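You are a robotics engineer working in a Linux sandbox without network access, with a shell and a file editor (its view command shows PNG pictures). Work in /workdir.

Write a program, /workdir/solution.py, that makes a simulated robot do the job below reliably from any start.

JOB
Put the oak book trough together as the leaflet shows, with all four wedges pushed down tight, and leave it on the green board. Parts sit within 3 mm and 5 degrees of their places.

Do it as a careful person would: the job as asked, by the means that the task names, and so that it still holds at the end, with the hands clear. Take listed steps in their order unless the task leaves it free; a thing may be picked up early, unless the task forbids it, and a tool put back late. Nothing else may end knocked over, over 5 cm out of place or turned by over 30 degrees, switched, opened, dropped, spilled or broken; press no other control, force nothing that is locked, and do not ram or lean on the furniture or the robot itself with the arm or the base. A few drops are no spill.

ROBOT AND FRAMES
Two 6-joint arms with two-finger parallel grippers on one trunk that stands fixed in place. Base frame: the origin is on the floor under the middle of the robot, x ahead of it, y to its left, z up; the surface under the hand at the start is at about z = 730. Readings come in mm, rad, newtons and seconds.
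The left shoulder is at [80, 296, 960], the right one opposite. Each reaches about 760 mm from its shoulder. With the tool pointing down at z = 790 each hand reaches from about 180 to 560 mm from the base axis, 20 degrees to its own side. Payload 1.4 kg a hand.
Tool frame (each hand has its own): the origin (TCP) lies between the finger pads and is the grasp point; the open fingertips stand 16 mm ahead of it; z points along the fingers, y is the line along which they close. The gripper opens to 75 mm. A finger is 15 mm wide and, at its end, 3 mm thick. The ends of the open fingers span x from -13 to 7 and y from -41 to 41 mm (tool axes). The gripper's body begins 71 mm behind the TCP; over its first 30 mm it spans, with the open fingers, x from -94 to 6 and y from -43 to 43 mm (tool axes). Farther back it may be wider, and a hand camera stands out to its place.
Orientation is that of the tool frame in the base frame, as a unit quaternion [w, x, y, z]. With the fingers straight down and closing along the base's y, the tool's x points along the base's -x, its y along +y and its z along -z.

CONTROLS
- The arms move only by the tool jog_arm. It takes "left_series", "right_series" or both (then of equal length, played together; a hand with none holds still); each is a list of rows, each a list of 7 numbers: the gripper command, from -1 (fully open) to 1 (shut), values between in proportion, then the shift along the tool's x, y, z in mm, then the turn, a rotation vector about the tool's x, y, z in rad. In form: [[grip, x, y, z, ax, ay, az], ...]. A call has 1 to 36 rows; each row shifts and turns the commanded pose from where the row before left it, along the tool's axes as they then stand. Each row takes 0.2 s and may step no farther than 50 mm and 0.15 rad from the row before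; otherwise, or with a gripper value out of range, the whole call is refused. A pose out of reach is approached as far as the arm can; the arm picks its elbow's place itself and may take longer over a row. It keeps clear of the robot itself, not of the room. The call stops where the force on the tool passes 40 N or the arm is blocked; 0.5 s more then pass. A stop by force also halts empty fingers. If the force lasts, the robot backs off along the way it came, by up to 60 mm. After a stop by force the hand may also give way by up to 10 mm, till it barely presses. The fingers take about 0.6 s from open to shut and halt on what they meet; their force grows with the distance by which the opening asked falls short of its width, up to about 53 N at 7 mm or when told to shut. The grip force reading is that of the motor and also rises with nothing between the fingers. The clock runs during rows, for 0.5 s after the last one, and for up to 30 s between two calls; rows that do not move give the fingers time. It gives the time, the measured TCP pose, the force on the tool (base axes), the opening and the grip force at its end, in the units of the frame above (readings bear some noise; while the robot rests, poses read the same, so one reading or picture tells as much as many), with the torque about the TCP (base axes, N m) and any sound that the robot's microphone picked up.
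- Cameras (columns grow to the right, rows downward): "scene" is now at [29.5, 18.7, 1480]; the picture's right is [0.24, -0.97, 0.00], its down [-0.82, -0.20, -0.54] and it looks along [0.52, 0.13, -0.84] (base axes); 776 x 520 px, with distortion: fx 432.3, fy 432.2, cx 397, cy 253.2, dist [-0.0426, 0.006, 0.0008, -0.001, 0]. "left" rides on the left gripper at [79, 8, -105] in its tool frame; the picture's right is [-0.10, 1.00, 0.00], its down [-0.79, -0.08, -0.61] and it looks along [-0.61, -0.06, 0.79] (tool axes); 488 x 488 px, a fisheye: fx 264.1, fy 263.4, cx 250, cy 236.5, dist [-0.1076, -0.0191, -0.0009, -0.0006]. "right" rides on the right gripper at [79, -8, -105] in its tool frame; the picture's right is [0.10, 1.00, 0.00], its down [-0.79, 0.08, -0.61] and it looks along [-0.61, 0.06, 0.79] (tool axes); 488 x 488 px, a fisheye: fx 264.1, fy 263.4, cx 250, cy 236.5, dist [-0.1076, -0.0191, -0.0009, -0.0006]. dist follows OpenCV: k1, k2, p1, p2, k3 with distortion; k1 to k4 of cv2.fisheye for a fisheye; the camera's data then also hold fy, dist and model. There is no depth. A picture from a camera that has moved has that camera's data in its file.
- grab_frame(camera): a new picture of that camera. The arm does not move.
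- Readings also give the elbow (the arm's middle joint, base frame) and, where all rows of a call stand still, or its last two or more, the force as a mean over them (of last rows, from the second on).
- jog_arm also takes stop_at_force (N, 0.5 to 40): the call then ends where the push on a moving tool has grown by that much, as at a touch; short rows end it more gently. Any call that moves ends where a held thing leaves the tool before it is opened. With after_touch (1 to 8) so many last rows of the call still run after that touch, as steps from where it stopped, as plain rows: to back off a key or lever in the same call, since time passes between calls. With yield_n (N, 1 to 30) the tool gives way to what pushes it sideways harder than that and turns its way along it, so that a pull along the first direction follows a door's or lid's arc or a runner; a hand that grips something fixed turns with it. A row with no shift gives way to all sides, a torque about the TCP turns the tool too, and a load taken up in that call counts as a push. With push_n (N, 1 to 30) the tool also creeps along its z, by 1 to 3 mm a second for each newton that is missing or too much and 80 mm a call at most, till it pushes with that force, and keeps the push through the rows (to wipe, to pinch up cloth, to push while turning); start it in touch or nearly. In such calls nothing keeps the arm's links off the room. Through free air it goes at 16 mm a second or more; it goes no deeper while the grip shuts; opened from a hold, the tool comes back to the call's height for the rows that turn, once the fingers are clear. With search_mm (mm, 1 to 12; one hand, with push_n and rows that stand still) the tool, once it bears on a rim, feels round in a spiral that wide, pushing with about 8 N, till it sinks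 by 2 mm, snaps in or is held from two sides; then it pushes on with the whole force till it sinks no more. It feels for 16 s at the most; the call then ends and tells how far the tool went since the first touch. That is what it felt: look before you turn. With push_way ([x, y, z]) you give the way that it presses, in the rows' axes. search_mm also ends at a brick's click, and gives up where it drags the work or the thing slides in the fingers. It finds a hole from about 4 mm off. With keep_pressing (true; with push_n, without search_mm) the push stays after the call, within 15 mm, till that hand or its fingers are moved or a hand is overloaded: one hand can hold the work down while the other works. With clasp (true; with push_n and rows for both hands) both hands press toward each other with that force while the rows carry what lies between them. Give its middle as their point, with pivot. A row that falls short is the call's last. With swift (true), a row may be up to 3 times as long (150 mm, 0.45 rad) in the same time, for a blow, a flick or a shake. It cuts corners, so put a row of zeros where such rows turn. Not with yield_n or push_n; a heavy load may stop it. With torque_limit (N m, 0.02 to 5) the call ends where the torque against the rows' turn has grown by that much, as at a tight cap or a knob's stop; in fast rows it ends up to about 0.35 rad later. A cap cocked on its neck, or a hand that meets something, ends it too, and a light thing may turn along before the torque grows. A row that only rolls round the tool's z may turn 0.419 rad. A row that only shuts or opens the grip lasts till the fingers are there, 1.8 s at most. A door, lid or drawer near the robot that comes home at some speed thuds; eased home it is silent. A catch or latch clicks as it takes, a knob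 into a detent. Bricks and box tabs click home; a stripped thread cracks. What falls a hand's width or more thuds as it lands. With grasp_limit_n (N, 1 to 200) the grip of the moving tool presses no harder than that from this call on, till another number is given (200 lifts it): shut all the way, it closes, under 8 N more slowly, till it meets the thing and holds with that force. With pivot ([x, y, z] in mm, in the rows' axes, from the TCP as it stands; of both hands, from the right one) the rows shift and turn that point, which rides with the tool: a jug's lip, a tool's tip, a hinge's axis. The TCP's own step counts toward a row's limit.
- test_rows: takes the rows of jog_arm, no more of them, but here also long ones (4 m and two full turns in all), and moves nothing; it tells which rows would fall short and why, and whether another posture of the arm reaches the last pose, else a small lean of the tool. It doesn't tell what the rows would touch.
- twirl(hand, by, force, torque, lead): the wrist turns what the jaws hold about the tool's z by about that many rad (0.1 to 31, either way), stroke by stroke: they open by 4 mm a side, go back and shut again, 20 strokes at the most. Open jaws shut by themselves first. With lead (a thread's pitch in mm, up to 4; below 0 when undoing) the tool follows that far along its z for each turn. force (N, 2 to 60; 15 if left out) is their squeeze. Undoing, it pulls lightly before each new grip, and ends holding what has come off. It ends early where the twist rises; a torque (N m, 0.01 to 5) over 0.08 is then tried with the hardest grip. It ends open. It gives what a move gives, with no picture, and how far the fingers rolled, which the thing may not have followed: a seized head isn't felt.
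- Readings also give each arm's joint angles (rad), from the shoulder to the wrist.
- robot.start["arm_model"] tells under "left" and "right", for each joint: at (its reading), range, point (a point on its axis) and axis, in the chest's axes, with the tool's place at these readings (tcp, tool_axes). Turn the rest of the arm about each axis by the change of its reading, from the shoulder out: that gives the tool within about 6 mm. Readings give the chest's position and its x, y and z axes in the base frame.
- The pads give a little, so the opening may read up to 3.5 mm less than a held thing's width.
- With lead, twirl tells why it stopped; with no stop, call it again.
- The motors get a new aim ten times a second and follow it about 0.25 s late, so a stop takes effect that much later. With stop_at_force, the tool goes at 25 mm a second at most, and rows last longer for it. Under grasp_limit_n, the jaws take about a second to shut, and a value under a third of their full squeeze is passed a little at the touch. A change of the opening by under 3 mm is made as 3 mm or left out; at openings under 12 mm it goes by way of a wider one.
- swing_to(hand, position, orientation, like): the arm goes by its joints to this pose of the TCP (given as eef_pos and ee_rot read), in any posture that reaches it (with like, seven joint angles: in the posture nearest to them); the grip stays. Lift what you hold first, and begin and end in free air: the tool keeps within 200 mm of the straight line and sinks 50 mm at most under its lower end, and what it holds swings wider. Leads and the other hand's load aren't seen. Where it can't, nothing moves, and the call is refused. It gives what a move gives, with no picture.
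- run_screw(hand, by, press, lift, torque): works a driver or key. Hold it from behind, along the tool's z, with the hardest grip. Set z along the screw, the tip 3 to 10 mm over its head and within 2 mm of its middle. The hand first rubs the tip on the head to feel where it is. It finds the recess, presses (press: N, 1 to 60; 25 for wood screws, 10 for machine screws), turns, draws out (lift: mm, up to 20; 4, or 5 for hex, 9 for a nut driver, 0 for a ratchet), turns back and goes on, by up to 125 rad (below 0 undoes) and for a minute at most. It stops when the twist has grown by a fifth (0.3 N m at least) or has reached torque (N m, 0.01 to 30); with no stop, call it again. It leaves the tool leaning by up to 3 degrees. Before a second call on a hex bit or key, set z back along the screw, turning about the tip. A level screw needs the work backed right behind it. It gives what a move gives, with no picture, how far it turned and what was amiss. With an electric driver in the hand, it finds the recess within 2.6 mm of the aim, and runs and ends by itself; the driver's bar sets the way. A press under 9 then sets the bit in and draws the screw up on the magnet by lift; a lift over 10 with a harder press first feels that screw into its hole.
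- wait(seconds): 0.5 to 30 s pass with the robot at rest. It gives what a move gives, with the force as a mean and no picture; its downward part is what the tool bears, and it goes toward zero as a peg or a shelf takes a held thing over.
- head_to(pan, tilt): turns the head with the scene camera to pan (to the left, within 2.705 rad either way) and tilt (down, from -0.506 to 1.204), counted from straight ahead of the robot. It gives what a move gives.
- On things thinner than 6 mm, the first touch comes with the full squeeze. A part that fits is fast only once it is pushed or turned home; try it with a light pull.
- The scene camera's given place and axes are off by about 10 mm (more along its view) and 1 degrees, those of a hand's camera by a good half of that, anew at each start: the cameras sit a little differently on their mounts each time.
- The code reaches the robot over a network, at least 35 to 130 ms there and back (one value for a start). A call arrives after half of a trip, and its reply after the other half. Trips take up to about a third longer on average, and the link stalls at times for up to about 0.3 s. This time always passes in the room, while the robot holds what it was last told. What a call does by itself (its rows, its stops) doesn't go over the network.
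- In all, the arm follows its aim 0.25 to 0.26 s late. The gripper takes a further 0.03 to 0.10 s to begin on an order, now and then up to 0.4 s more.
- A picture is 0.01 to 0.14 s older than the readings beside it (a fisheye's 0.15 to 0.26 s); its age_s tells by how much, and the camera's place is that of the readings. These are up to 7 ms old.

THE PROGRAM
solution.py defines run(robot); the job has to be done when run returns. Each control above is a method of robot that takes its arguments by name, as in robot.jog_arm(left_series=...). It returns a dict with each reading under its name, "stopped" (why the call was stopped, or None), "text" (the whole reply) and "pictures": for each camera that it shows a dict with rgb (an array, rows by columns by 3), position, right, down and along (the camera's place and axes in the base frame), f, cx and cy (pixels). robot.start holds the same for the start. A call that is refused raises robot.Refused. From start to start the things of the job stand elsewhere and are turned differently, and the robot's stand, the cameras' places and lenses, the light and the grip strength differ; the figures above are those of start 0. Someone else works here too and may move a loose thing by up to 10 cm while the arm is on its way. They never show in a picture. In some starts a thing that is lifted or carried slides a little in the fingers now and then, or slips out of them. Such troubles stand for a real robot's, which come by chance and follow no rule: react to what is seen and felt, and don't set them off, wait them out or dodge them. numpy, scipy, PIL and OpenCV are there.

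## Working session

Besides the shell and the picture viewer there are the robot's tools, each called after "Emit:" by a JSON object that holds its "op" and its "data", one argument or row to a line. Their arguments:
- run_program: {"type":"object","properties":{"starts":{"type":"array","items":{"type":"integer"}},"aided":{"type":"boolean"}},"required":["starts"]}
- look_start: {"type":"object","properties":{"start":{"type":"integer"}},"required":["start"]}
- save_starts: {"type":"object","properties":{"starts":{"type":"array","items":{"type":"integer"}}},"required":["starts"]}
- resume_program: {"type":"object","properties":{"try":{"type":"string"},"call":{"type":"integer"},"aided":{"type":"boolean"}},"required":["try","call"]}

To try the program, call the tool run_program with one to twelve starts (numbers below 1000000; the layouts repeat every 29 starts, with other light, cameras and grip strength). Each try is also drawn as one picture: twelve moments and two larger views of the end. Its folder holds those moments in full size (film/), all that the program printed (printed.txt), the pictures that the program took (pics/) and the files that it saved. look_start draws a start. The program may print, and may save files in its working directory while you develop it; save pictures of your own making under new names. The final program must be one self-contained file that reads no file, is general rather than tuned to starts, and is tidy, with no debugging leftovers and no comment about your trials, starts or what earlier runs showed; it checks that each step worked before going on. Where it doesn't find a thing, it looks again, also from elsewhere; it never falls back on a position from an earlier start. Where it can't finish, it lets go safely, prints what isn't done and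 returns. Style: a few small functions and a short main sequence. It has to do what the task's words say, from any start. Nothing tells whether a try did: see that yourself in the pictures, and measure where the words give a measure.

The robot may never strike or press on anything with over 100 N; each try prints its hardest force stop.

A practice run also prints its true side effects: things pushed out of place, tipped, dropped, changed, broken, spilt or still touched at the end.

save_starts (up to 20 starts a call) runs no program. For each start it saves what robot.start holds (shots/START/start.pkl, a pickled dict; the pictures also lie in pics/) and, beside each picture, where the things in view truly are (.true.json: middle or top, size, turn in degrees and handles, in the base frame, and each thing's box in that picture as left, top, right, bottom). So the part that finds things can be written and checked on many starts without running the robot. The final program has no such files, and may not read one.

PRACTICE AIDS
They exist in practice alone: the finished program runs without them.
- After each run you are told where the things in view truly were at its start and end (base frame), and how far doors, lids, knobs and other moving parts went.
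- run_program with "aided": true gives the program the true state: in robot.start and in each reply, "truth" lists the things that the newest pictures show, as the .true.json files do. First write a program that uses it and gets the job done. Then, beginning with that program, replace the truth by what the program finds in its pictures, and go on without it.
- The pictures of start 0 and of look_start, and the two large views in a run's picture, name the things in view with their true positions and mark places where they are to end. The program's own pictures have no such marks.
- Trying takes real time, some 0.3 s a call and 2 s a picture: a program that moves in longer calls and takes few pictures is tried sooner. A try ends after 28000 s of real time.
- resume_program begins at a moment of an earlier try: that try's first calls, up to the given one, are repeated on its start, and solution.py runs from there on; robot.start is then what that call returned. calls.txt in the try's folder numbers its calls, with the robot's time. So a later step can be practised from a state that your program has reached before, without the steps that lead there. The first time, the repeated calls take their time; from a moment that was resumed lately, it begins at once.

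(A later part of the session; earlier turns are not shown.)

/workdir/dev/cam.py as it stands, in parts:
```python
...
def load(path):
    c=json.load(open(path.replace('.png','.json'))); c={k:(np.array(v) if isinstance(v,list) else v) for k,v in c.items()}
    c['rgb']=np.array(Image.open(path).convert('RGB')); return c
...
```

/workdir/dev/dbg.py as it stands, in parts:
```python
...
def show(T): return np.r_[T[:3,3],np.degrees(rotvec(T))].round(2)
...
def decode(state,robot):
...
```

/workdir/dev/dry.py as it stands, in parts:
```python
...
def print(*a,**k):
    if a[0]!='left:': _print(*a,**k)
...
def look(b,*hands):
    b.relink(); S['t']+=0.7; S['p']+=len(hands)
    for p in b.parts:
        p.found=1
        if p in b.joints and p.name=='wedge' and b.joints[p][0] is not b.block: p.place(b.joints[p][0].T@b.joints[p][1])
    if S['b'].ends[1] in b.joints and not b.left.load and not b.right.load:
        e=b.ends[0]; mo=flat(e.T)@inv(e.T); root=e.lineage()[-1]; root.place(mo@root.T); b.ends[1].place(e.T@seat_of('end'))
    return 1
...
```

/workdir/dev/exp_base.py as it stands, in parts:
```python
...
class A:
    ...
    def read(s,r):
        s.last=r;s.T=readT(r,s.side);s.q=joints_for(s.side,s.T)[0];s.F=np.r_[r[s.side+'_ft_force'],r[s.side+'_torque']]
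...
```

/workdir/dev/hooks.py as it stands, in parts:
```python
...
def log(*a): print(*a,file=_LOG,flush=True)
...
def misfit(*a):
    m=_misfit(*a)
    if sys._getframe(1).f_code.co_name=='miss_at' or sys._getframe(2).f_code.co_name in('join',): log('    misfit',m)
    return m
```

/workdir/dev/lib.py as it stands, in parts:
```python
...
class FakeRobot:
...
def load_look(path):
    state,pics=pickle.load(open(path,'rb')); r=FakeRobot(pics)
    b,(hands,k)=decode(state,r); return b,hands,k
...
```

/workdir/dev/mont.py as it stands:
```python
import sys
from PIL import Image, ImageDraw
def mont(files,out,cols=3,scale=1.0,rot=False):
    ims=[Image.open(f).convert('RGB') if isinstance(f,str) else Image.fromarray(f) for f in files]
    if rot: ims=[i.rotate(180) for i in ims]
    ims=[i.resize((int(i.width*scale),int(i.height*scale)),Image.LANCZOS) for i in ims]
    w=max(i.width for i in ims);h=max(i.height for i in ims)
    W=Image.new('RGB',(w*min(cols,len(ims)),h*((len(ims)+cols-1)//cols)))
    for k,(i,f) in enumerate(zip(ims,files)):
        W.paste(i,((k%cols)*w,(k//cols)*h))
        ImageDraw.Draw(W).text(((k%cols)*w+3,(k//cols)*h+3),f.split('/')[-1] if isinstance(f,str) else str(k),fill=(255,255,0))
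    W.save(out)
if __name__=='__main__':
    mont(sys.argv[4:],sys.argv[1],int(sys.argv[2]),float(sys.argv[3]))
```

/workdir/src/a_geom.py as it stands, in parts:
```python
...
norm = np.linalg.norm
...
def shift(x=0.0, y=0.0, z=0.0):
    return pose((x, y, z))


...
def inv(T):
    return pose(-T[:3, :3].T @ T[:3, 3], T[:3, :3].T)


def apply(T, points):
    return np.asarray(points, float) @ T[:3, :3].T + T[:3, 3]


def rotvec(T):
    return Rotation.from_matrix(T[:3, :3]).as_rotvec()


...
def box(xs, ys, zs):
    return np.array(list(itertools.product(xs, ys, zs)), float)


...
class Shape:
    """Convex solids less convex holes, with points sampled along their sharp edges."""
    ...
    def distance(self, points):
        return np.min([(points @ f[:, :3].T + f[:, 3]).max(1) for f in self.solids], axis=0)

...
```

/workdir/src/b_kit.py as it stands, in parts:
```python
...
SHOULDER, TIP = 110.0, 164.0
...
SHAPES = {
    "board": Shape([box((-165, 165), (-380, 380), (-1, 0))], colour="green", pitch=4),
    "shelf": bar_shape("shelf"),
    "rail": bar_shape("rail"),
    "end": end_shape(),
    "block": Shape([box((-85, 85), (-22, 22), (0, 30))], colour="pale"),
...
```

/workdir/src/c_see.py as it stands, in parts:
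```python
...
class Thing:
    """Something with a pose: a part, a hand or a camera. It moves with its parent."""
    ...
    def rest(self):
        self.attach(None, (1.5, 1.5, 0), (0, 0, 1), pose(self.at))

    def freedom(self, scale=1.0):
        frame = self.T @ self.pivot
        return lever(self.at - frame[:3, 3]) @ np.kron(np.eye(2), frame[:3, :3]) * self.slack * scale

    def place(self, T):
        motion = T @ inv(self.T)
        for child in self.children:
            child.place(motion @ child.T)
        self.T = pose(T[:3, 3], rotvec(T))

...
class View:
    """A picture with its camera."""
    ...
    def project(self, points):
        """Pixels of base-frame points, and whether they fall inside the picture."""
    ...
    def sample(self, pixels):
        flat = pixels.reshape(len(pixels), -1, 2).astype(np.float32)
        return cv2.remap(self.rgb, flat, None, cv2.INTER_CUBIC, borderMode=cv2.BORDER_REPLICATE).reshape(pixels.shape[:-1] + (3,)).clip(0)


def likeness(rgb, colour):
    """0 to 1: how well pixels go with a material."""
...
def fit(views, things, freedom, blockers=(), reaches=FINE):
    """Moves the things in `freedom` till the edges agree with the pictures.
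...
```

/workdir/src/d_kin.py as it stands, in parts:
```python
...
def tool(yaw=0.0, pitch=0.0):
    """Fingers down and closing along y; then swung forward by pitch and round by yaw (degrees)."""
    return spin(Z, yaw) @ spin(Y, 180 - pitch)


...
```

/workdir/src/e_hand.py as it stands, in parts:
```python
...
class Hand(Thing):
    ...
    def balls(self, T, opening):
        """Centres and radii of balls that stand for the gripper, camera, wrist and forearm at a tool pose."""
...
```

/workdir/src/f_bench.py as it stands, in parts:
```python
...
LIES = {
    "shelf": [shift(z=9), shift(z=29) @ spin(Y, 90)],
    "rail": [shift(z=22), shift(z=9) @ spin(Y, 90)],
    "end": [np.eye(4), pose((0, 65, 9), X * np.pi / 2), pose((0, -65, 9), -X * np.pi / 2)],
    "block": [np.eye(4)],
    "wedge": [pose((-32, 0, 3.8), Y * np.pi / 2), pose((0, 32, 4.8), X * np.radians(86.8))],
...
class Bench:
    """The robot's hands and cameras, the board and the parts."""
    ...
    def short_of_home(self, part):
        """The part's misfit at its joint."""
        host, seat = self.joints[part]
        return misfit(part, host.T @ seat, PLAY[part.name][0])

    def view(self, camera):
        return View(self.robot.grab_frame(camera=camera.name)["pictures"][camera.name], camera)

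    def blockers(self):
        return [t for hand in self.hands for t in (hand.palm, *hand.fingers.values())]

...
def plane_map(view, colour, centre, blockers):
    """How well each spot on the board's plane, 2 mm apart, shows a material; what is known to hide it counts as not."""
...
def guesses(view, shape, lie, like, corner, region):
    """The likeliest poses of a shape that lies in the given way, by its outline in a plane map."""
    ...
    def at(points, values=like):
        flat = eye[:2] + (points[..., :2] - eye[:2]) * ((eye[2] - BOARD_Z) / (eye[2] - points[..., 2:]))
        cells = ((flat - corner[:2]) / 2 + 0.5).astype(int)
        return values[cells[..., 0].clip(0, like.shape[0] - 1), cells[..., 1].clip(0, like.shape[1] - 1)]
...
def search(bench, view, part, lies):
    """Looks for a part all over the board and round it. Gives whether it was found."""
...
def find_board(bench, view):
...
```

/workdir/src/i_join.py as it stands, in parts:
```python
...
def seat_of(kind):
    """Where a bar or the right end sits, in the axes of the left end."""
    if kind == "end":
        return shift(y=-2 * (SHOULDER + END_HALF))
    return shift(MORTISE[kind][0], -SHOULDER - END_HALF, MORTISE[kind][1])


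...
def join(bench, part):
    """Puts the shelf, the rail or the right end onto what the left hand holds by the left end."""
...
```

```bash
cd /workdir; cat > /tmp/e.py <<'E'
exec(open('/workdir/dev/lib.py').read())
import os
for d in sorted(glob.glob('/workdir/runs/027_*')):
    last={}
    for f in sorted(glob.glob(d+'/k*.pkl')):
        state,pics=pickle.load(open(f,'rb')); b,_=decode(state,None)
        for h in b.hands:
            if h.load:
                g=inv(h.load.T)@h.T; key=(h.side,h.load.name)
                if key in last and last[key][0]>=int(f[-7:-4])-1:
                    e=inv(last[key][1])@g; m=np.r_[e[:3,3],np.degrees(rotvec(e))]
                    if norm(m[:3])>3.5 or norm(m[3:])>2.5: print(d[-7:],f[-7:-4],key,m.round(1),'t',h.reply['time_s'])
                last[key]=(int(f[-7:-4]),g)
E
python3 /tmp/e.py 2>&1 | head -70
```

```text
_start0 061 ('right', 'wedge') [ 1.1 -0.6 -0.4  1.1 -3.4  1.4] t 410.9
_start1 154 ('right', 'rail') [ 0.   0.1  0.1 -2.  -0.1  1.8] t 836.7
start14 060 ('left', 'wedge') [-2.9  0.  -2.3 -0.2  1.5 -0.4] t 306.1
start18 116 ('right', 'end') [-0.3  0.   1.  -0.1 -2.5  0.2] t 708.0
start18 118 ('right', 'end') [ 0.2  0.1  0.8 -0.  -2.7 -0.1] t 731.6
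start18 123 ('right', 'end') [ 0.4 -0.   0.6 -0.1 -3.7 -0. ] t 767.2
start18 124 ('right', 'end') [ 2.7  0.2  0.9 -0.2 -7.8  0.5] t 778.6
start18 125 ('right', 'end') [-1.3  0.1  1.1 -0.2 -5.2  0.1] t 789.8
start18 126 ('right', 'end') [ 3.5 -0.3  0.3  0.1 -7.  -0.2] t 808.6
start18 127 ('right', 'end') [ 2.5  0.4  1.7 -0.6 -9.8  0.1] t 813.9
start25 038 ('right', 'wedge') [-2.7  0.8 -1.  -1.4 -4.5 -1.1] t 363.8
_start3 043 ('left', 'wedge') [ 1.   0.6 -1.1  0.5 -4.6 -1. ] t 274.4
_start4 060 ('left', 'end') [ 16.8  -1.7 -11.4   0.9  -0.5   0.2] t 360.0
_start4 061 ('right', 'rail') [ 4.9 -0.8 -1.2 -0.5 -0.7  0.1] t 354.7
_start4 063 ('right', 'rail') [-4.8  0.5  1.3  0.7  0.6  0.3] t 378.4
_start4 119 ('right', 'end') [-0.6  0.   0.8 -0.  -2.5  0.1] t 721.9
_start4 124 ('right', 'end') [-0.8 -0.   1.3 -0.3 -3.6  0.2] t 757.3
_start4 125 ('right', 'end') [ 4.3  0.3 -0.4 -0.  -7.5 -0.2] t 768.4
_start4 126 ('right', 'end') [ 1.4 -0.2  2.   0.1 -6.3  0.2] t 778.9
_start4 127 ('right', 'end') [ 1.1  0.   0.7  0.  -5.9  0.1] t 796.9
_start4 128 ('right', 'end') [ 1.8 -0.3  1.8  0.2 -8.7  0.1] t 802.2
_start4 133 ('right', 'end') [-1.9  0.3 -1.5 -0.2  9.5 -0.1] t 837.0
_start4 134 ('right', 'end') [-1.4  0.1 -1.   0.  10.  -0. ] t 849.0
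_start4 135 ('right', 'end') [-0.3 -0.3 -1.8  0.1  8.1 -0.1] t 858.0
_start4 145 ('right', 'end') [ 0.6 -0.2 -1.4  0.3  5.  -0. ] t 927.5
_start4 146 ('right', 'end') [ 2.  -0.1 -1.2  0.3  5.3 -0.1] t 941.7
_start8 011 ('right', 'shelf') [-2.1  0.1 -2.9 -0.  -1.1 -0.1] t 86.5
_start8 054 ('left', 'wedge') [-2.9 -0.2  3.3  0.2 -5.3 -0.1] t 287.9
_start8 076 ('left', 'end') [ 0.4  3.1  0.9  2.3  0.1 -1.2] t 437.4
```

```bash
cd /workdir; python3 - <<'E'
import re,glob,numpy as np
for d in sorted(glob.glob('/workdir/runs/02[67]_*')):
    try: L=open(d+'/truth.txt').read().split('\n')
    except: continue
    seen={}; out=[]
    for l in L:
        m=re.match(r'(\d+) ([\d.]+) (.*?) \[(.*?)\]',l)
        if not m: continue
        n,t,name,c=int(m[1]),float(m[2]),m[3],np.array(m[4].split(),float)
        if name not in('trough shelf','trough rail','wedge block','trough end'): continue
        if name=='trough end': 
            first=seen.setdefault('ends',[])
            name+='L' if c[1]>seen.get('trough shelf',[c])[0][1] else 'R'
        h=seen.setdefault(name,[])
        if len(h)==1: out.append('%s t=%d look %d %s'%(name[-5:],t,n,(c-h[0]).round()))
        h.append(c)
    print(d[-11:],'; '.join(out))
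E
```

```text
/026_start0 
/026_start1 
026_start14 
026_start18 
/026_start2 
026_start20 
026_start23 
026_start25 
/026_start3 
/026_start4 
/026_start6 
/026_start8 
/027_start0 shelf t=44 look 3 [-3.  0.  2.];  endL t=101 look 14 [1. 0. 7.]; block t=224 look 45 [1. 1. 5.];  endR t=399 look 60 [  6.  89. -59.]
/027_start1 shelf t=43 look 3 [ 0.  0. 19.];  endL t=62 look 7 [1. 0. 3.]; block t=123 look 22 [0. 0. 7.];  rail t=348 look 62 [ 2.  1. 26.];  endR t=352 look 63 [0. 0. 0.]
027_start14 shelf t=40 look 3 [-2. -2. 13.];  endL t=60 look 7 [1. 1. 6.]; block t=193 look 36 [2. 0. 9.];  endR t=306 look 60 [0. 0. 0.];  rail t=384 look 74 [-1. -1. 20.]
027_start18 shelf t=51 look 3 [-4. -2. 11.];  endL t=73 look 7 [0. 0. 5.]; block t=141 look 20 [1. 0. 8.];  endR t=317 look 45 [0. 0. 0.];  rail t=382 look 56 [ 0.  0. 21.]
/027_start2 shelf t=46 look 3 [-1. -1. 14.];  endL t=66 look 7 [1. 0. 6.]; block t=124 look 20 [ 2.  1. 10.]
027_start20 
027_start23 
027_start25 shelf t=50 look 3 [-2. -1. 16.];  endL t=67 look 7 [ 0. -1.  2.]; block t=127 look 21 [-1.  0.  6.];  endR t=280 look 34 [3. 8. 0.]
/027_start3 shelf t=53 look 3 [-2. -1. 14.];  endL t=74 look 7 [0. 0. 6.]; block t=147 look 23 [ 1.  1. 10.];  endR t=288 look 45 [0. 0. 0.];  rail t=394 look 59 [-1. -2. 21.]
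/027_start4 shelf t=50 look 3 [-3. -2. 15.];  endL t=69 look 7 [0. 1. 5.]; block t=132 look 22 [1. 0. 6.];  endR t=263 look 47 [0. 0. 0.];  rail t=303 look 53 [ 0.  0. 24.]
/027_start6 shelf t=42 look 3 [-1. -1. 13.];  endL t=62 look 7 [2. 1. 7.];  endR t=397 look 79 [0. 0. 0.]
/027_start8 shelf t=47 look 3 [-1.  0.  3.];  endL t=112 look 14 [-1.  0.  0.]; block t=171 look 31 [0. 0. 5.];  endR t=294 look 55 [0. 0. 0.];  rail t=389 look 69 [-2. -1. 19.]
```

```bash
cd /workdir; python3 dev/mont.py /tmp/a.png 2 0.7 runs/027_start8/v135_left.jpg runs/027_start8/v135_right.jpg runs/027_start18/v112_left.jpg runs/027_start18/v112_right.jpg; cat > /tmp/e.py <<'E'
exec(open('/workdir/dev/lib.py').read())
for run,ns in (('027_start8',(134,135,137)),('027_start18',(111,112)),('027_start4',(112,113))):
  for n in ns:
        b,hands,k=load_look('/workdir/runs/%s/k%03d.pkl'%(run,n))
        for i in range(2): b.look(*hands)
        print(run,n,'end',show(b.ends[0].T)[2:],'shelf z',b.shelf.at[2].round(1),b.short_of_home(b.shelf).round(1),'rail z',b.rail.at[2].round(1),b.short_of_home(b.rail).round(1),'tips',misfit(b.rail,b.shelf.T@inv(seat_of('shelf'))@seat_of('rail'),(0,-TIP,0)).round(1), 'grip',show(inv(b.left.T)@b.ends[0].T@shift(-18,0,98)@tool(0,35)).round(1))
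E
python3 /tmp/e.py; for k in 8 18 4; do grep -E "shelf|rail|wedge \[" runs/027_start$k/truth.txt | awk -v a=$([ $k = 8 ] && echo 122 || echo 100) '$1>a && $1<a+16' | cut -c1-80| tail -8; echo; done
```

```text
027_start8 134 end [738.74  -1.16   0.64  -9.76] shelf z 775.9 [ 0.2 -1.2 -0.3  2.1 -0.8  1.2] rail z 842.8 [ 0.3 -1.1  0.3  1.9  1.9  0.2] tips [-3.9  1.2  0.6 -0.2  2.8 -1. ] grip [ 1.   0.  -0.8 -0.8 14.9 -0.1]
027_start8 135 end [739.13  -1.15   1.    -9.82] shelf z 776.6 [ 0.3 -1.3 -0.4  2.1 -1.   1.1] rail z 843.1 [ 0.3 -1.2  0.3  1.9  2.2  0.1] tips [-4.   1.2  0.4 -0.2  3.1 -1.1] grip [ 0.9  0.  -0.8 -0.8 15.1 -0.1]
027_start8 137 end [738.91  -1.15   1.09  -9.91] shelf z 776.3 [ 0.2 -1.3 -0.4  2.1 -1.1  1.2] rail z 842.8 [ 0.3 -1.1  0.3  1.9  2.2  0.1] tips [-3.9  1.3  0.4 -0.2  3.3 -1.1] grip [ 0.7  0.  -0.8 -0.8 15.3 -0.1]
027_start18 111 end [739.21   0.04  -0.03  12.16] shelf z 773.1 [ 0.1 -0.  -0.3  2.4 -0.6  0.5] rail z 840.2 [ 0.3 -0.8  0.2  2.3 -0.   2.3] tips [ 9.6  1.6 -0.  -0.   0.6  1.8] grip [-1.1 -0.4 -0.4  0.   0.9  0.4]
027_start18 112 end [739.16   0.04  -0.08  12.09] shelf z 773.0 [ 0.2  0.1 -0.3  2.4 -0.6  0.5] rail z 840.1 [ 0.3 -0.7  0.2  2.4  0.   2.6] tips [10.8  1.6 -0.3  0.   0.6  2. ] grip [-1.  -0.4 -0.4  0.   0.8  0.4]
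027_start4 112 end [739.95  -0.12   0.78   5.84] shelf z 774.4 [-0.3 -0.6 -0.4  2.3 -0.4 -0.6] rail z 844.0 [ 0.3 -0.1 -0.4  0.4  2.1  1. ] tips [ 9.2  4.2  8.9 -1.9  2.5  1.6] grip [ 0.8 -0.1 -0.9 -0.5  0.8 -0.5]
027_start4 113 end [740.06  -0.14   0.64   5.81] shelf z 774.3 [-0.3 -0.5 -0.4  2.4 -0.4 -0.4] rail z 844.5 [ 0.3  0.2 -0.4  0.3  1.9  0.5] tips [ 5.5  4.3 10.  -2.2  2.3  0.9] grip [ 0.9 -0.1 -0.8 -0.5  0.6 -0.5]
133 758.1 trough rail [569.  91. 844.] [328.0, 18.0, 44.0] -100.0
133 758.1 dark wedge [527. 238. 800.] [17.0, 8.0, 64.0] -98.0
133 758.1 dark wedge [593. 224. 849.] [17.0, 8.0, 64.0] -100.0
134 760.9 dark wedge [528. 238. 800.] [17.0, 8.0, 64.0] -98.0
134 760.9 dark wedge [ 500. -223.  777.] [17.0, 8.0, 64.0] -98.0
134 760.9 dark wedge [ 540. -229.  777.] [17.0, 8.0, 64.0] -98.0
135 764.0 trough shelf [507. 100. 778.] [328.0, 58.0, 18.0] -98.0
137 778.3 dark wedge [592. 224. 849.] [17.0, 8.0, 64.0] -100.0

111 665.1 trough rail [462. 159. 842.] [328.0, 18.0, 44.0] -77.0
112 667.2 trough rail [461. 159. 842.] [328.0, 18.0, 44.0] -77.0
113 676.1 trough rail [461. 159. 841.] [328.0, 18.0, 44.0] -77.0
113 676.1 dark wedge [430. 293. 865.] [17.0, 8.0, 64.0] -77.0
114 686.6 trough shelf [393. 146. 775.] [328.0, 58.0, 18.0] -78.0
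114 686.6 dark wedge [366. 278. 781.] [17.0, 8.0, 64.0] -78.0
114 686.6 dark wedge [430. 292. 864.] [17.0, 8.0, 64.0] -77.0
114 686.6 dark wedge [ 507. -221.  777.] [17.0, 8.0, 64.0] -98.0

110 650.6 dark wedge [517. 176. 845.] [17.0, 8.0, 64.0] -85.0
111 657.3 trough shelf [461.  52. 775.] [328.0, 58.0, 18.0] -85.0
111 657.3 trough rail [528.  60. 845.] [328.0, 18.0, 44.0] -84.0
111 657.3 dark wedge [449. 187. 783.] [17.0, 8.0, 64.0] -84.0
111 657.3 dark wedge [515. 194. 842.] [17.0, 8.0, 64.0] -84.0
112 660.2 trough shelf [462.  52. 775.] [328.0, 58.0, 18.0] -85.0
114 670.7 trough shelf [462.  53. 775.] [328.0, 58.0, 18.0] -85.0
114 670.7 dark wedge [515. 193. 842.] [17.0, 8.0, 64.0] -84.0
```

View /tmp/a.png

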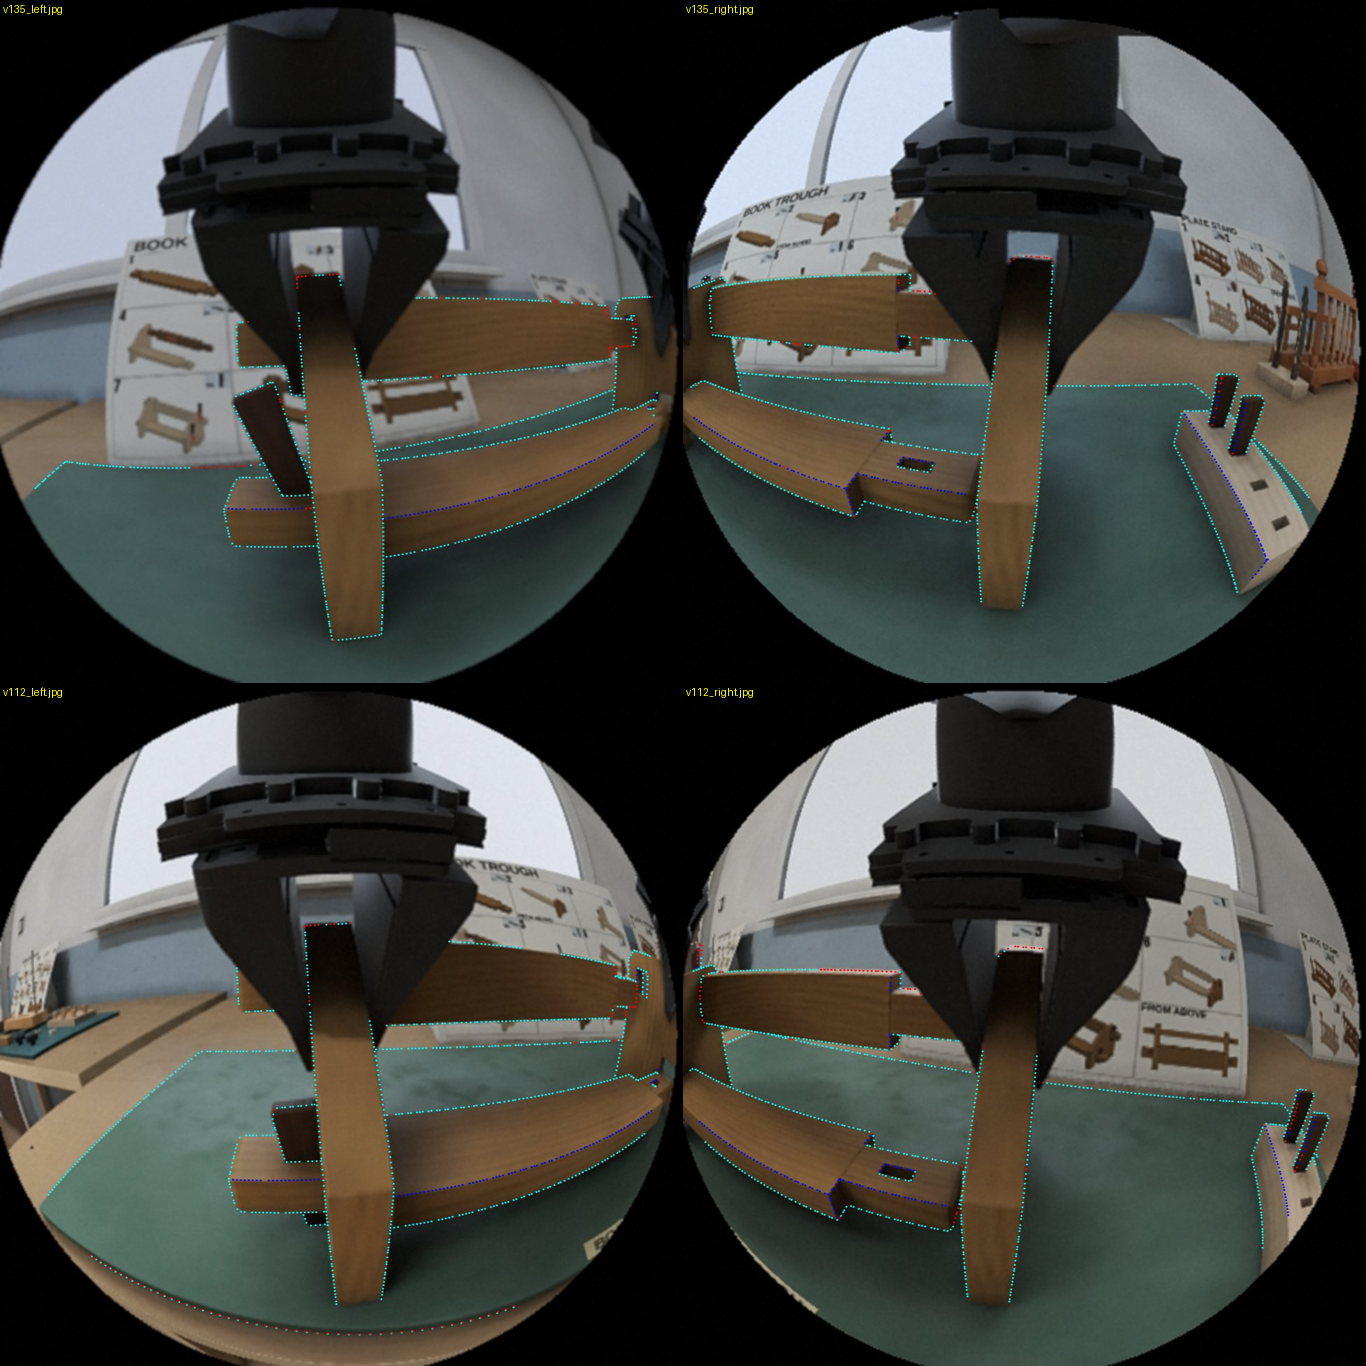

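```bash
cd /workdir; cat > /tmp/e.py <<'E'
exec(open('/workdir/dev/lib.py').read())
import re
b,hands,k=load_look('/workdir/runs/027_start4/k019.pkl'); R=b.right
R.base=np.eye(4); 
BODY=Shape([box((-200,172),(-385,385),(600,868))]+[box((-20,140),(y-70,y+70),(600,1015)) for y in(-300,300)],pitch=100)
out=[]
for l in open('/workdir/runs/028_start23/probe.txt'):
    yaw,pitch,z,y,t=eval(l)
    m=re.search(r'short: row ([\d, ]+) \((.*)\)',t)
    if not m or 'body' not in m.group(2): 
        continue
    x=440-10*int(m.group(1).split(',')[0]); short=float(re.search(r'short by ([\d.]+)',t)[1])
    T=shift(x+short,y,z)@tool(yaw,pitch); c,r=R.balls(T,75); d=BODY.distance(c)-r
    print(yaw,pitch,z,y,'x',x+short,'%.0f'%d.min(),c[d.argmin()].round(),r[d.argmin()], 'cam',apply(T,(79,-8,-105)).round())
E
python3 /tmp/e.py
```

```text
0 30 790 -450 x 211.0 4 [ 188. -402.  880.] 13 cam [  90. -458.  841.]
0 30 790 -300 x 315.0 0 [ 191. -307.  849.] 19 cam [ 194. -308.  841.]
0 30 790 -150 x 314.0 -1 [ 190. -157.  849.] 19 cam [ 193. -158.  841.]
0 30 790 0 x 315.0 0 [191.  -7. 849.] 19 cam [194.  -8. 841.]
0 30 790 100 x 315.0 0 [191.  93. 849.] 19 cam [194.  92. 841.]
0 30 860 -450 x 172.0 16 [ 153. -400.  879.] 0 cam [  51. -458.  911.]
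0 30 860 -300 x 269.0 -14 [ 145. -307.  919.] 19 cam [ 148. -308.  911.]
0 30 860 -150 x 171.0 -7 [ 162. -112.  861.] 0 cam [  50. -158.  911.]
0 30 860 0 x 171.0 -7 [162.  38. 861.] 0 cam [ 50.  -8. 911.]
0 30 860 100 x 172.0 -7 [163. 138. 861.] 0 cam [ 51.  92. 911.]
0 30 960 -300 x 244.0 -15 [ 120. -307. 1019.] 19 cam [ 123. -308. 1011.]
0 30 960 0 x 135.0 75 [137.  38. 943.] 0 cam [  14.   -8. 1011.]
0 0 790 -450 x 171.0 4 [ 176. -402.  866.] 13 cam [  92. -458.  895.]
0 0 790 -300 x 206.0 -30 [ 129. -307.  903.] 19 cam [ 127. -308.  895.]
0 0 790 -150 x 171.0 -9 [ 176. -198.  866.] 13 cam [  92. -158.  895.]
0 0 790 0 x 171.0 -9 [176. -48. 866.] 13 cam [ 92.  -8. 895.]
0 0 860 -450 x 171.0 18 [ 190. -400.  886.] 0 cam [  92. -458.  965.]
0 0 860 -300 x 227.0 -9 [ 150. -307.  973.] 19 cam [ 148. -308.  965.]
0 0 860 -150 x 171.0 -8 [ 164. -112.  844.] 0 cam [  92. -158.  965.]
90 40 790 -150 x 227.0 -6 [ 180. -180.  864.] 13 cam [ 235. -278.  820.]
90 40 790 0 x 227.0 -6 [180. -30. 864.] 13 cam [ 235. -128.  820.]
90 40 790 100 x 228.0 -4 [180.  70. 864.] 13 cam [236. -28. 820.]
90 40 860 -150 x 208.0 -6 [ 166. -159.  859.] 0 cam [ 216. -278.  890.]
90 40 860 0 x 208.0 -6 [166.  -9. 859.] 0 cam [ 216. -128.  890.]
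90 40 860 100 x 207.0 -8 [164.  91. 859.] 0 cam [215. -28. 890.]
90 40 960 -150 x 112.0 -37 [ 119. -282.  997.] 19 cam [ 120. -278.  990.]
45 45 790 -450 x 236.0 23 [ 207. -412.  904.] 13 cam [ 150. -548.  808.]
45 45 790 -300 x 278.0 -6 [ 167. -342. 1051.] 42 cam [ 192. -398.  808.]
45 45 790 -150 x 277.0 -19 [ 154. -246. 1038.] 42 cam [ 191. -248.  808.]
45 45 790 0 x 278.0 -3 [ 188. -100.  815.] 19 cam [192. -98. 808.]
45 45 790 100 x 278.0 -3 [188.  -0. 815.] 19 cam [192.   2. 808.]
45 45 860 -300 x 200.0 -45 [ 139. -361. 1009.] 44 cam [ 114. -398.  878.]
45 45 860 -150 x 216.0 -33 [ 126. -250.  885.] 19 cam [ 130. -248.  878.]
45 45 860 0 x 200.0 -8 [164.  24. 859.] 0 cam [114. -98. 878.]
45 45 860 100 x 199.0 -9 [163. 124. 859.] 0 cam [113.   2. 878.]
45 45 960 -150 x 228.0 -21 [ 138. -250.  985.] 19 cam [ 142. -248.  978.]
0 60 790 -450 x 239.0 -9 [  99. -403. 1023.] 42 cam [ 109. -458.  774.]
0 60 790 -150 x 310.0 -18 [ 173. -157.  779.] 19 cam [ 180. -158.  774.]
0 60 790 0 x 310.0 -18 [173.  -7. 779.] 19 cam [180.  -8. 774.]
0 60 790 100 x 310.0 -18 [173.  93. 779.] 19 cam [180.  92. 774.]
0 60 860 -450 x 174.0 10 [ 138. -396.  873.] 0 cam [  44. -458.  844.]
0 60 860 -300 x 325.0 -39 [ 139. -300. 1018.] 42 cam [ 195. -308.  844.]
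0 60 860 -150 x 325.0 -3 [ 164. -191. 1029.] 42 cam [ 195. -158.  844.]
0 60 860 0 x 325.0 -3 [188.  -7. 849.] 19 cam [195.  -8. 844.]
0 60 860 100 x 325.0 -3 [188.  93. 849.] 19 cam [195.  92. 844.]
0 60 960 -300 x 293.0 -3 [ 156. -307.  949.] 19 cam [ 163. -308.  944.]
0 60 960 0 x 155.0 62 [ 18.  -7. 949.] 19 cam [ 25.  -8. 944.]
0 60 960 100 x 126.0 62 [-11.  93. 949.] 19 cam [ -4.  92. 944.]
```

```bash
cd /workdir; cat > /tmp/e.py <<'E'
exec(open('/workdir/dev/lib.py').read())
b,hands,k=load_look('/workdir/runs/027_start0/k049.pkl'); print({k:v for k,v in b.right.reply.items() if not k.startswith(('left_','right_','chest'))})
keys={}
for f in glob.glob('/workdir/runs/027_*/k*.pkl'):
    state,_=pickle.load(open(f,'rb'))
    for n,o in state[0]:
        if n=='Hand':
            for k,v in o['reply'].items():
                if not k.startswith(('left_','right_','chest')): keys.setdefault(k,[]).append((f[-20:],v))
for k,v in keys.items(): print(k,len(v),v[0],v[-1])
E
python3 /tmp/e.py; grep -h SOUND runs/027_*/log.txt | cut -c1-150 | sort | uniq | head -20
```

```text
{'stopped': None, 'time_s': 237.7, 'right hand out of reach, approached as far as the arm can': "row 3 (row 3: the arm would meet the robot's body; short by 17.0 mm and 0.0 rad)", "right joints allow a turn about the tool's z of": [1.571, -2.793], 'head pan, tilt': [0.243, 1.0]}
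stopped 2700 ('/027_start3/k043.pkl', None) ('/027_start2/k021.pkl', None)
time_s 2700 ('/027_start3/k043.pkl', 274.4) ('/027_start2/k021.pkl', 72.4)
left joints allow a turn about the tool's z of 1332 ('/027_start3/k043.pkl', [0.349, -3.84]) ('/027_start2/k021.pkl', [2.618, -1.571])
head pan, tilt 2700 ('/027_start3/k043.pkl', [0.267, 1.084]) ('/027_start2/k021.pkl', [0.234, 1.037])
right joints allow a turn about the tool's z of 1350 ('/027_start3/k043.pkl', [0.524, -3.665]) ('/027_start2/k021.pkl', [1.396, -2.793])
right hand out of reach, approached as far as the arm can 34 ('/027_start3/k068.pkl', "row 1 (row 1: the arm would meet the robot's body; short by 36.0 mm and 0.035 rad)") ('/027_start2/k029.pkl', "row 1 (row 1: the arm would meet the robot's body; short by 8.0 mm and 0.052 rad)")
```

```bash
cd /workdir; cat > /tmp/e.py <<'E'
exec(open('/workdir/dev/lib.py').read())
ims=[]
for k in (20,23):
    b,hands,kw=None,None,None
    state,pics=pickle.load(open('/workdir/runs/027_start%d/s000.pkl'%k,'rb')); r=FakeRobot(pics); b,_=decode(state,r)
    v=b.view(b.head); print(find_board(b,v),show(b.board.T))
    part=Thing('shelf',np.eye(4),SHAPES['shelf'])
    like,corner=plane_map(v,'oak',b.board.at,b.blockers())
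    region = apply(b.board.T, box(np.arange(-168, 170, 4), np.arange(-400, 402, 4), [0]))
    for score,T in guesses(v,part.shape,LIES['shelf'][0],like,corner,region):
        part.place(T); part.rest(); share = fit([v], [part], {part: part.freedom(3)}, b.blockers(), (6, 4, 3, 2, 2)); print(k,round(score,2),round(share,2),show(part.T))
    ims+=[v.lens['rgb'],np.dstack([cv2.resize((like[::-1,::-1]*255).astype(np.uint8),(776,443))]*3)]
mont(ims,'/tmp/a.png',2,0.85)
E
python3 /tmp/e.py
```

```text
True [403.38  13.5  740.     0.     0.     1.65]
20 0.21 0.26 [ 558.24 -257.23  749.     -0.     -0.    -95.71]
20 0.21 0.26 [ 564.04 -258.06  749.      0.      0.     86.06]
20 0.18 0.22 [ 575.39 -257.98  749.     -0.     -0.    -94.32]
20 0.18 0.24 [ 568.21 -249.99  749.     -0.     -0.    -90.39]
True [528.26 162.24 740.     0.     0.     0.7 ]
23 0.22 0.29 [653.84 441.9  749.     0.     0.   -85.1 ]
23 0.22 0.26 [646.48 442.38 749.     0.     0.    97.27]
23 0.21 0.25 [ 573.11   52.08  749.     -0.     -0.   -170.84]
23 0.2 0.28 [572.18 305.04 749.     0.     0.   171.48]
```

View /tmp/a.png

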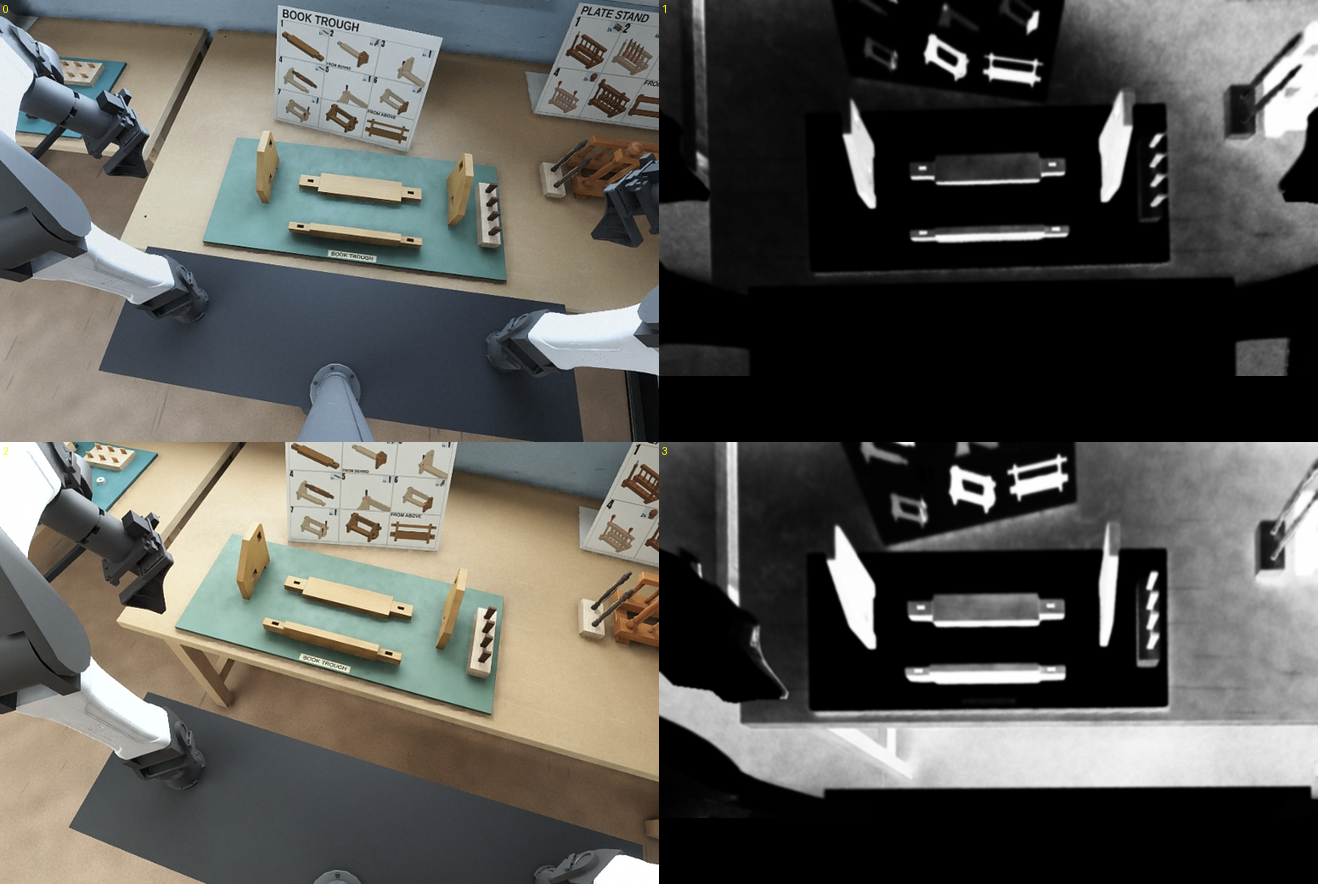

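```bash
cd /workdir; cat > /tmp/e.py <<'E'
exec(open('/workdir/dev/lib.py').read())
B=pickle.load(open('/workdir/dev/boards.pkl','rb'))
class R0:
    def __init__(s,k): s.start=pickle.load(open('/workdir/shots/%d/start.pkl'%k,'rb'))
rows=[]
for k in range(40):
    b=Bench(R0(k)); v=View(b.robot.start['pictures']['scene'],b.head)
    if not find_board(b,v): print(k,'no board'); continue
    def col(pts):
        c=np.log(v.sample(v.project(apply(b.board.T,pts))[0][None])[0]+6); ok=c[:,0]-c[:,2]>-9
        c=np.median(c,0); return [c[0]-c[1],c[0]-c[2],c[1]]
    g=likeness(v.rgb,'green')>0.8; m=np.log(np.median(v.rgb[g],0)+6)
    r=[k,*col(box(np.linspace(-60,-20,4),np.linspace(-290,100,20),[0])),m[0]-m[1],m[0]-m[2],*col(box(np.linspace(-108,-102,3),np.linspace(-100,60,20),[44])),*col(box([-114],np.linspace(-100,60,20),(15,25))),*col(box(np.linspace(-80,80,12),(-320,-318),[30]))]
    rows.append(r); print(np.array(r).round(2))
rows=np.array(rows); print(rows.mean(0).round(2)); print(rows.std(0).round(2)); print(np.corrcoef(rows[:,[1,2,6,7]].T).round(2))
E
python3 /tmp/e.py
```

```text
[ 0.   -0.24 -0.12  4.46 -0.25 -0.15  0.25  0.68  4.73  0.26  0.7   4.26  0.1   0.27  4.96]
[ 1.   -0.24 -0.14  4.92 -0.21 -0.25  0.15  0.47  5.2   0.23  0.65  4.41  0.07  0.19  5.18]
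[ 2.   -0.26 -0.18  4.59 -0.24 -0.32  0.18  0.54  4.86  0.22  0.59  4.14  0.07  0.16  4.95]
[ 3.   -0.29 -0.12  4.84 -0.19 -0.21  0.14  0.55  5.19  0.24  0.67  4.18 -0.05 -0.01  4.42]
[ 4.   -0.1   0.06  5.11 -0.14  0.02  0.22  0.6   5.29  0.36  0.87  4.34  0.15  0.32  5.35]
[ 5.   -0.22 -0.11  4.68 -0.22 -0.15  0.23  0.61  4.96  0.3   0.77  4.2   0.12  0.27  5.04]
[ 6.   -0.27 -0.24  4.85 -0.3  -0.29  0.17  0.49  5.02  0.23  0.59  4.45 -0.05 -0.11  4.09]
[ 7.   -0.22 -0.13  4.64 -0.22 -0.18  0.21  0.59  4.85  0.28  0.71  4.19  0.11  0.24  4.93]
[ 8.   -0.27 -0.23  4.54 -0.22 -0.25  0.17  0.49  4.8   0.25  0.69  4.32  0.07  0.19  4.95]
[ 9.   -0.24 -0.23  5.15 -0.24 -0.27  0.11  0.32  5.34  0.25  0.66  4.59  0.03  0.08  5.39]
[10.   -0.28 -0.25  4.97 -0.24 -0.33  0.13  0.39  5.14  0.2   0.56  4.2   0.03  0.1   5.23]
[11.   -0.26 -0.2   4.6  -0.25 -0.24  0.17  0.48  4.87  0.28  0.71  4.25  0.09  0.18  4.93]
[12.   -0.25 -0.2   4.68 -0.21 -0.26  0.19  0.53  4.93  0.24  0.61  4.34  0.08  0.18  5.03]
[13.   -0.23 -0.1   4.9  -0.24 -0.14  0.21  0.64  5.18  0.28  0.73  4.53  0.1   0.26  5.09]
[14.   -0.28 -0.23  4.8  -0.23 -0.23  0.16  0.47  4.98  0.26  0.7   4.14  0.06  0.16  5.09]
[15.   -0.27 -0.18  4.6  -0.25 -0.24  0.2   0.6   4.81  0.24  0.67  4.18  0.08  0.22  4.97]
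[16.   -0.18 -0.07  5.1  -0.19 -0.1   0.18  0.49  5.25  0.29  0.8   4.39  0.09  0.24  5.3 ]
[17.   -0.22 -0.07  4.83 -0.17 -0.19  0.17  0.55  5.16  0.28  0.74  4.24  0.1   0.28  5.03]
[18.   -0.24 -0.14  4.55 -0.24 -0.19  0.21  0.59  4.87  0.3   0.75  4.12  0.12  0.28  4.91]
[19.   -0.23 -0.16  5.18 -0.18 -0.2   0.16  0.45  5.31  0.26  0.68  4.45  0.06  0.16  5.42]
[20.   -0.26 -0.27  5.13 -0.25 -0.34  0.07  0.25  5.28  0.21  0.59  4.11  0.01  0.04  5.28]
[21.   -0.32 -0.24  4.65 -0.26 -0.24  0.15  0.55  4.95  0.23  0.68  4.26  0.04  0.18  4.98]
[22.   -0.24 -0.14  4.47 -0.2  -0.19  0.21  0.58  4.71  0.28  0.68  4.09  0.08  0.25  4.88]
[23.   -0.19 -0.11  5.27 -0.19 -0.12  0.08  0.31  5.4   0.28  0.81  4.41  0.04  0.15  5.41]
[24.   -0.24 -0.19  5.31 -0.18 -0.2   0.05  0.29  5.44  0.25  0.7   4.37 -0.    0.07  5.49]
[25.   -0.21 -0.12  4.83 -0.26 -0.19  0.15  0.39  5.24  0.31  0.77  4.55  0.11  0.28  5.1 ]
[26.   -0.24 -0.12  4.65 -0.24 -0.19  0.2   0.58  5.    0.27  0.76  4.48  0.09  0.27  5.04]
[27.   -0.2  -0.17  5.07 -0.21 -0.18  0.15  0.39  5.21  0.31  0.78  4.28  0.08  0.16  5.26]
[28.   -0.23 -0.09  4.48 -0.28 -0.21  0.27  0.71  4.76  0.28  0.76  4.34  0.13  0.34  4.89]
[29.   -0.24 -0.12  4.87 -0.17 -0.21  0.16  0.52  5.15  0.28  0.76  4.31  0.1   0.25  4.85]
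[30.   -0.23 -0.06  4.78 -0.23 -0.1   0.19  0.64  5.07  0.27  0.76  4.4   0.1   0.28  5.13]
[31.   -0.24 -0.15  4.58 -0.29 -0.22  0.2   0.58  4.88  0.28  0.73  4.11  0.11  0.27  4.93]
[32.   -0.29 -0.23  4.59 -0.24 -0.27  0.17  0.54  4.91  0.24  0.65  4.36 -0.07 -0.15  4.27]
[33.   -0.2  -0.07  4.61 -0.21 -0.1   0.25  0.7   4.89  0.32  0.8   4.34  0.13  0.31  5.02]
[34.   -0.24 -0.14  4.42 -0.23 -0.21  0.23  0.63  4.71  0.23  0.66  4.14  0.1   0.24  4.83]
[35.   -0.24 -0.16  4.94 -0.24 -0.18  0.19  0.51  5.21  0.32  0.76  4.43  0.1   0.22  5.22]
[36.   -0.2  -0.07  4.87 -0.22 -0.09  0.23  0.64  5.11  0.32  0.82  4.61  0.12  0.28  5.21]
[37.   -0.25 -0.24  4.93 -0.19 -0.27  0.12  0.32  5.13  0.26  0.68  4.24  0.06  0.13  5.16]
[38.   -0.18 -0.04  5.19 -0.17 -0.15  0.17  0.53  5.34  0.27  0.75  4.44  0.09  0.25  5.41]
[39.   -0.28 -0.1   4.93 -0.21 -0.17  0.17  0.62  5.24  0.25  0.72  4.47  0.08  0.26  5.23]
[19.5  -0.24 -0.15  4.81 -0.22 -0.2   0.17  0.52  5.06  0.27  0.71  4.32  0.07  0.19  5.05]
[11.54  0.04  0.07  0.24  0.03  0.07  0.05  0.11  0.21  0.03  0.07  0.14  0.05  0.11  0.29]
[[1.   0.77 0.21 0.08]
 [0.77 1.   0.5  0.55]
 [0.21 0.5  1.   0.92]
 [0.08 0.55 0.92 1.  ]]
```

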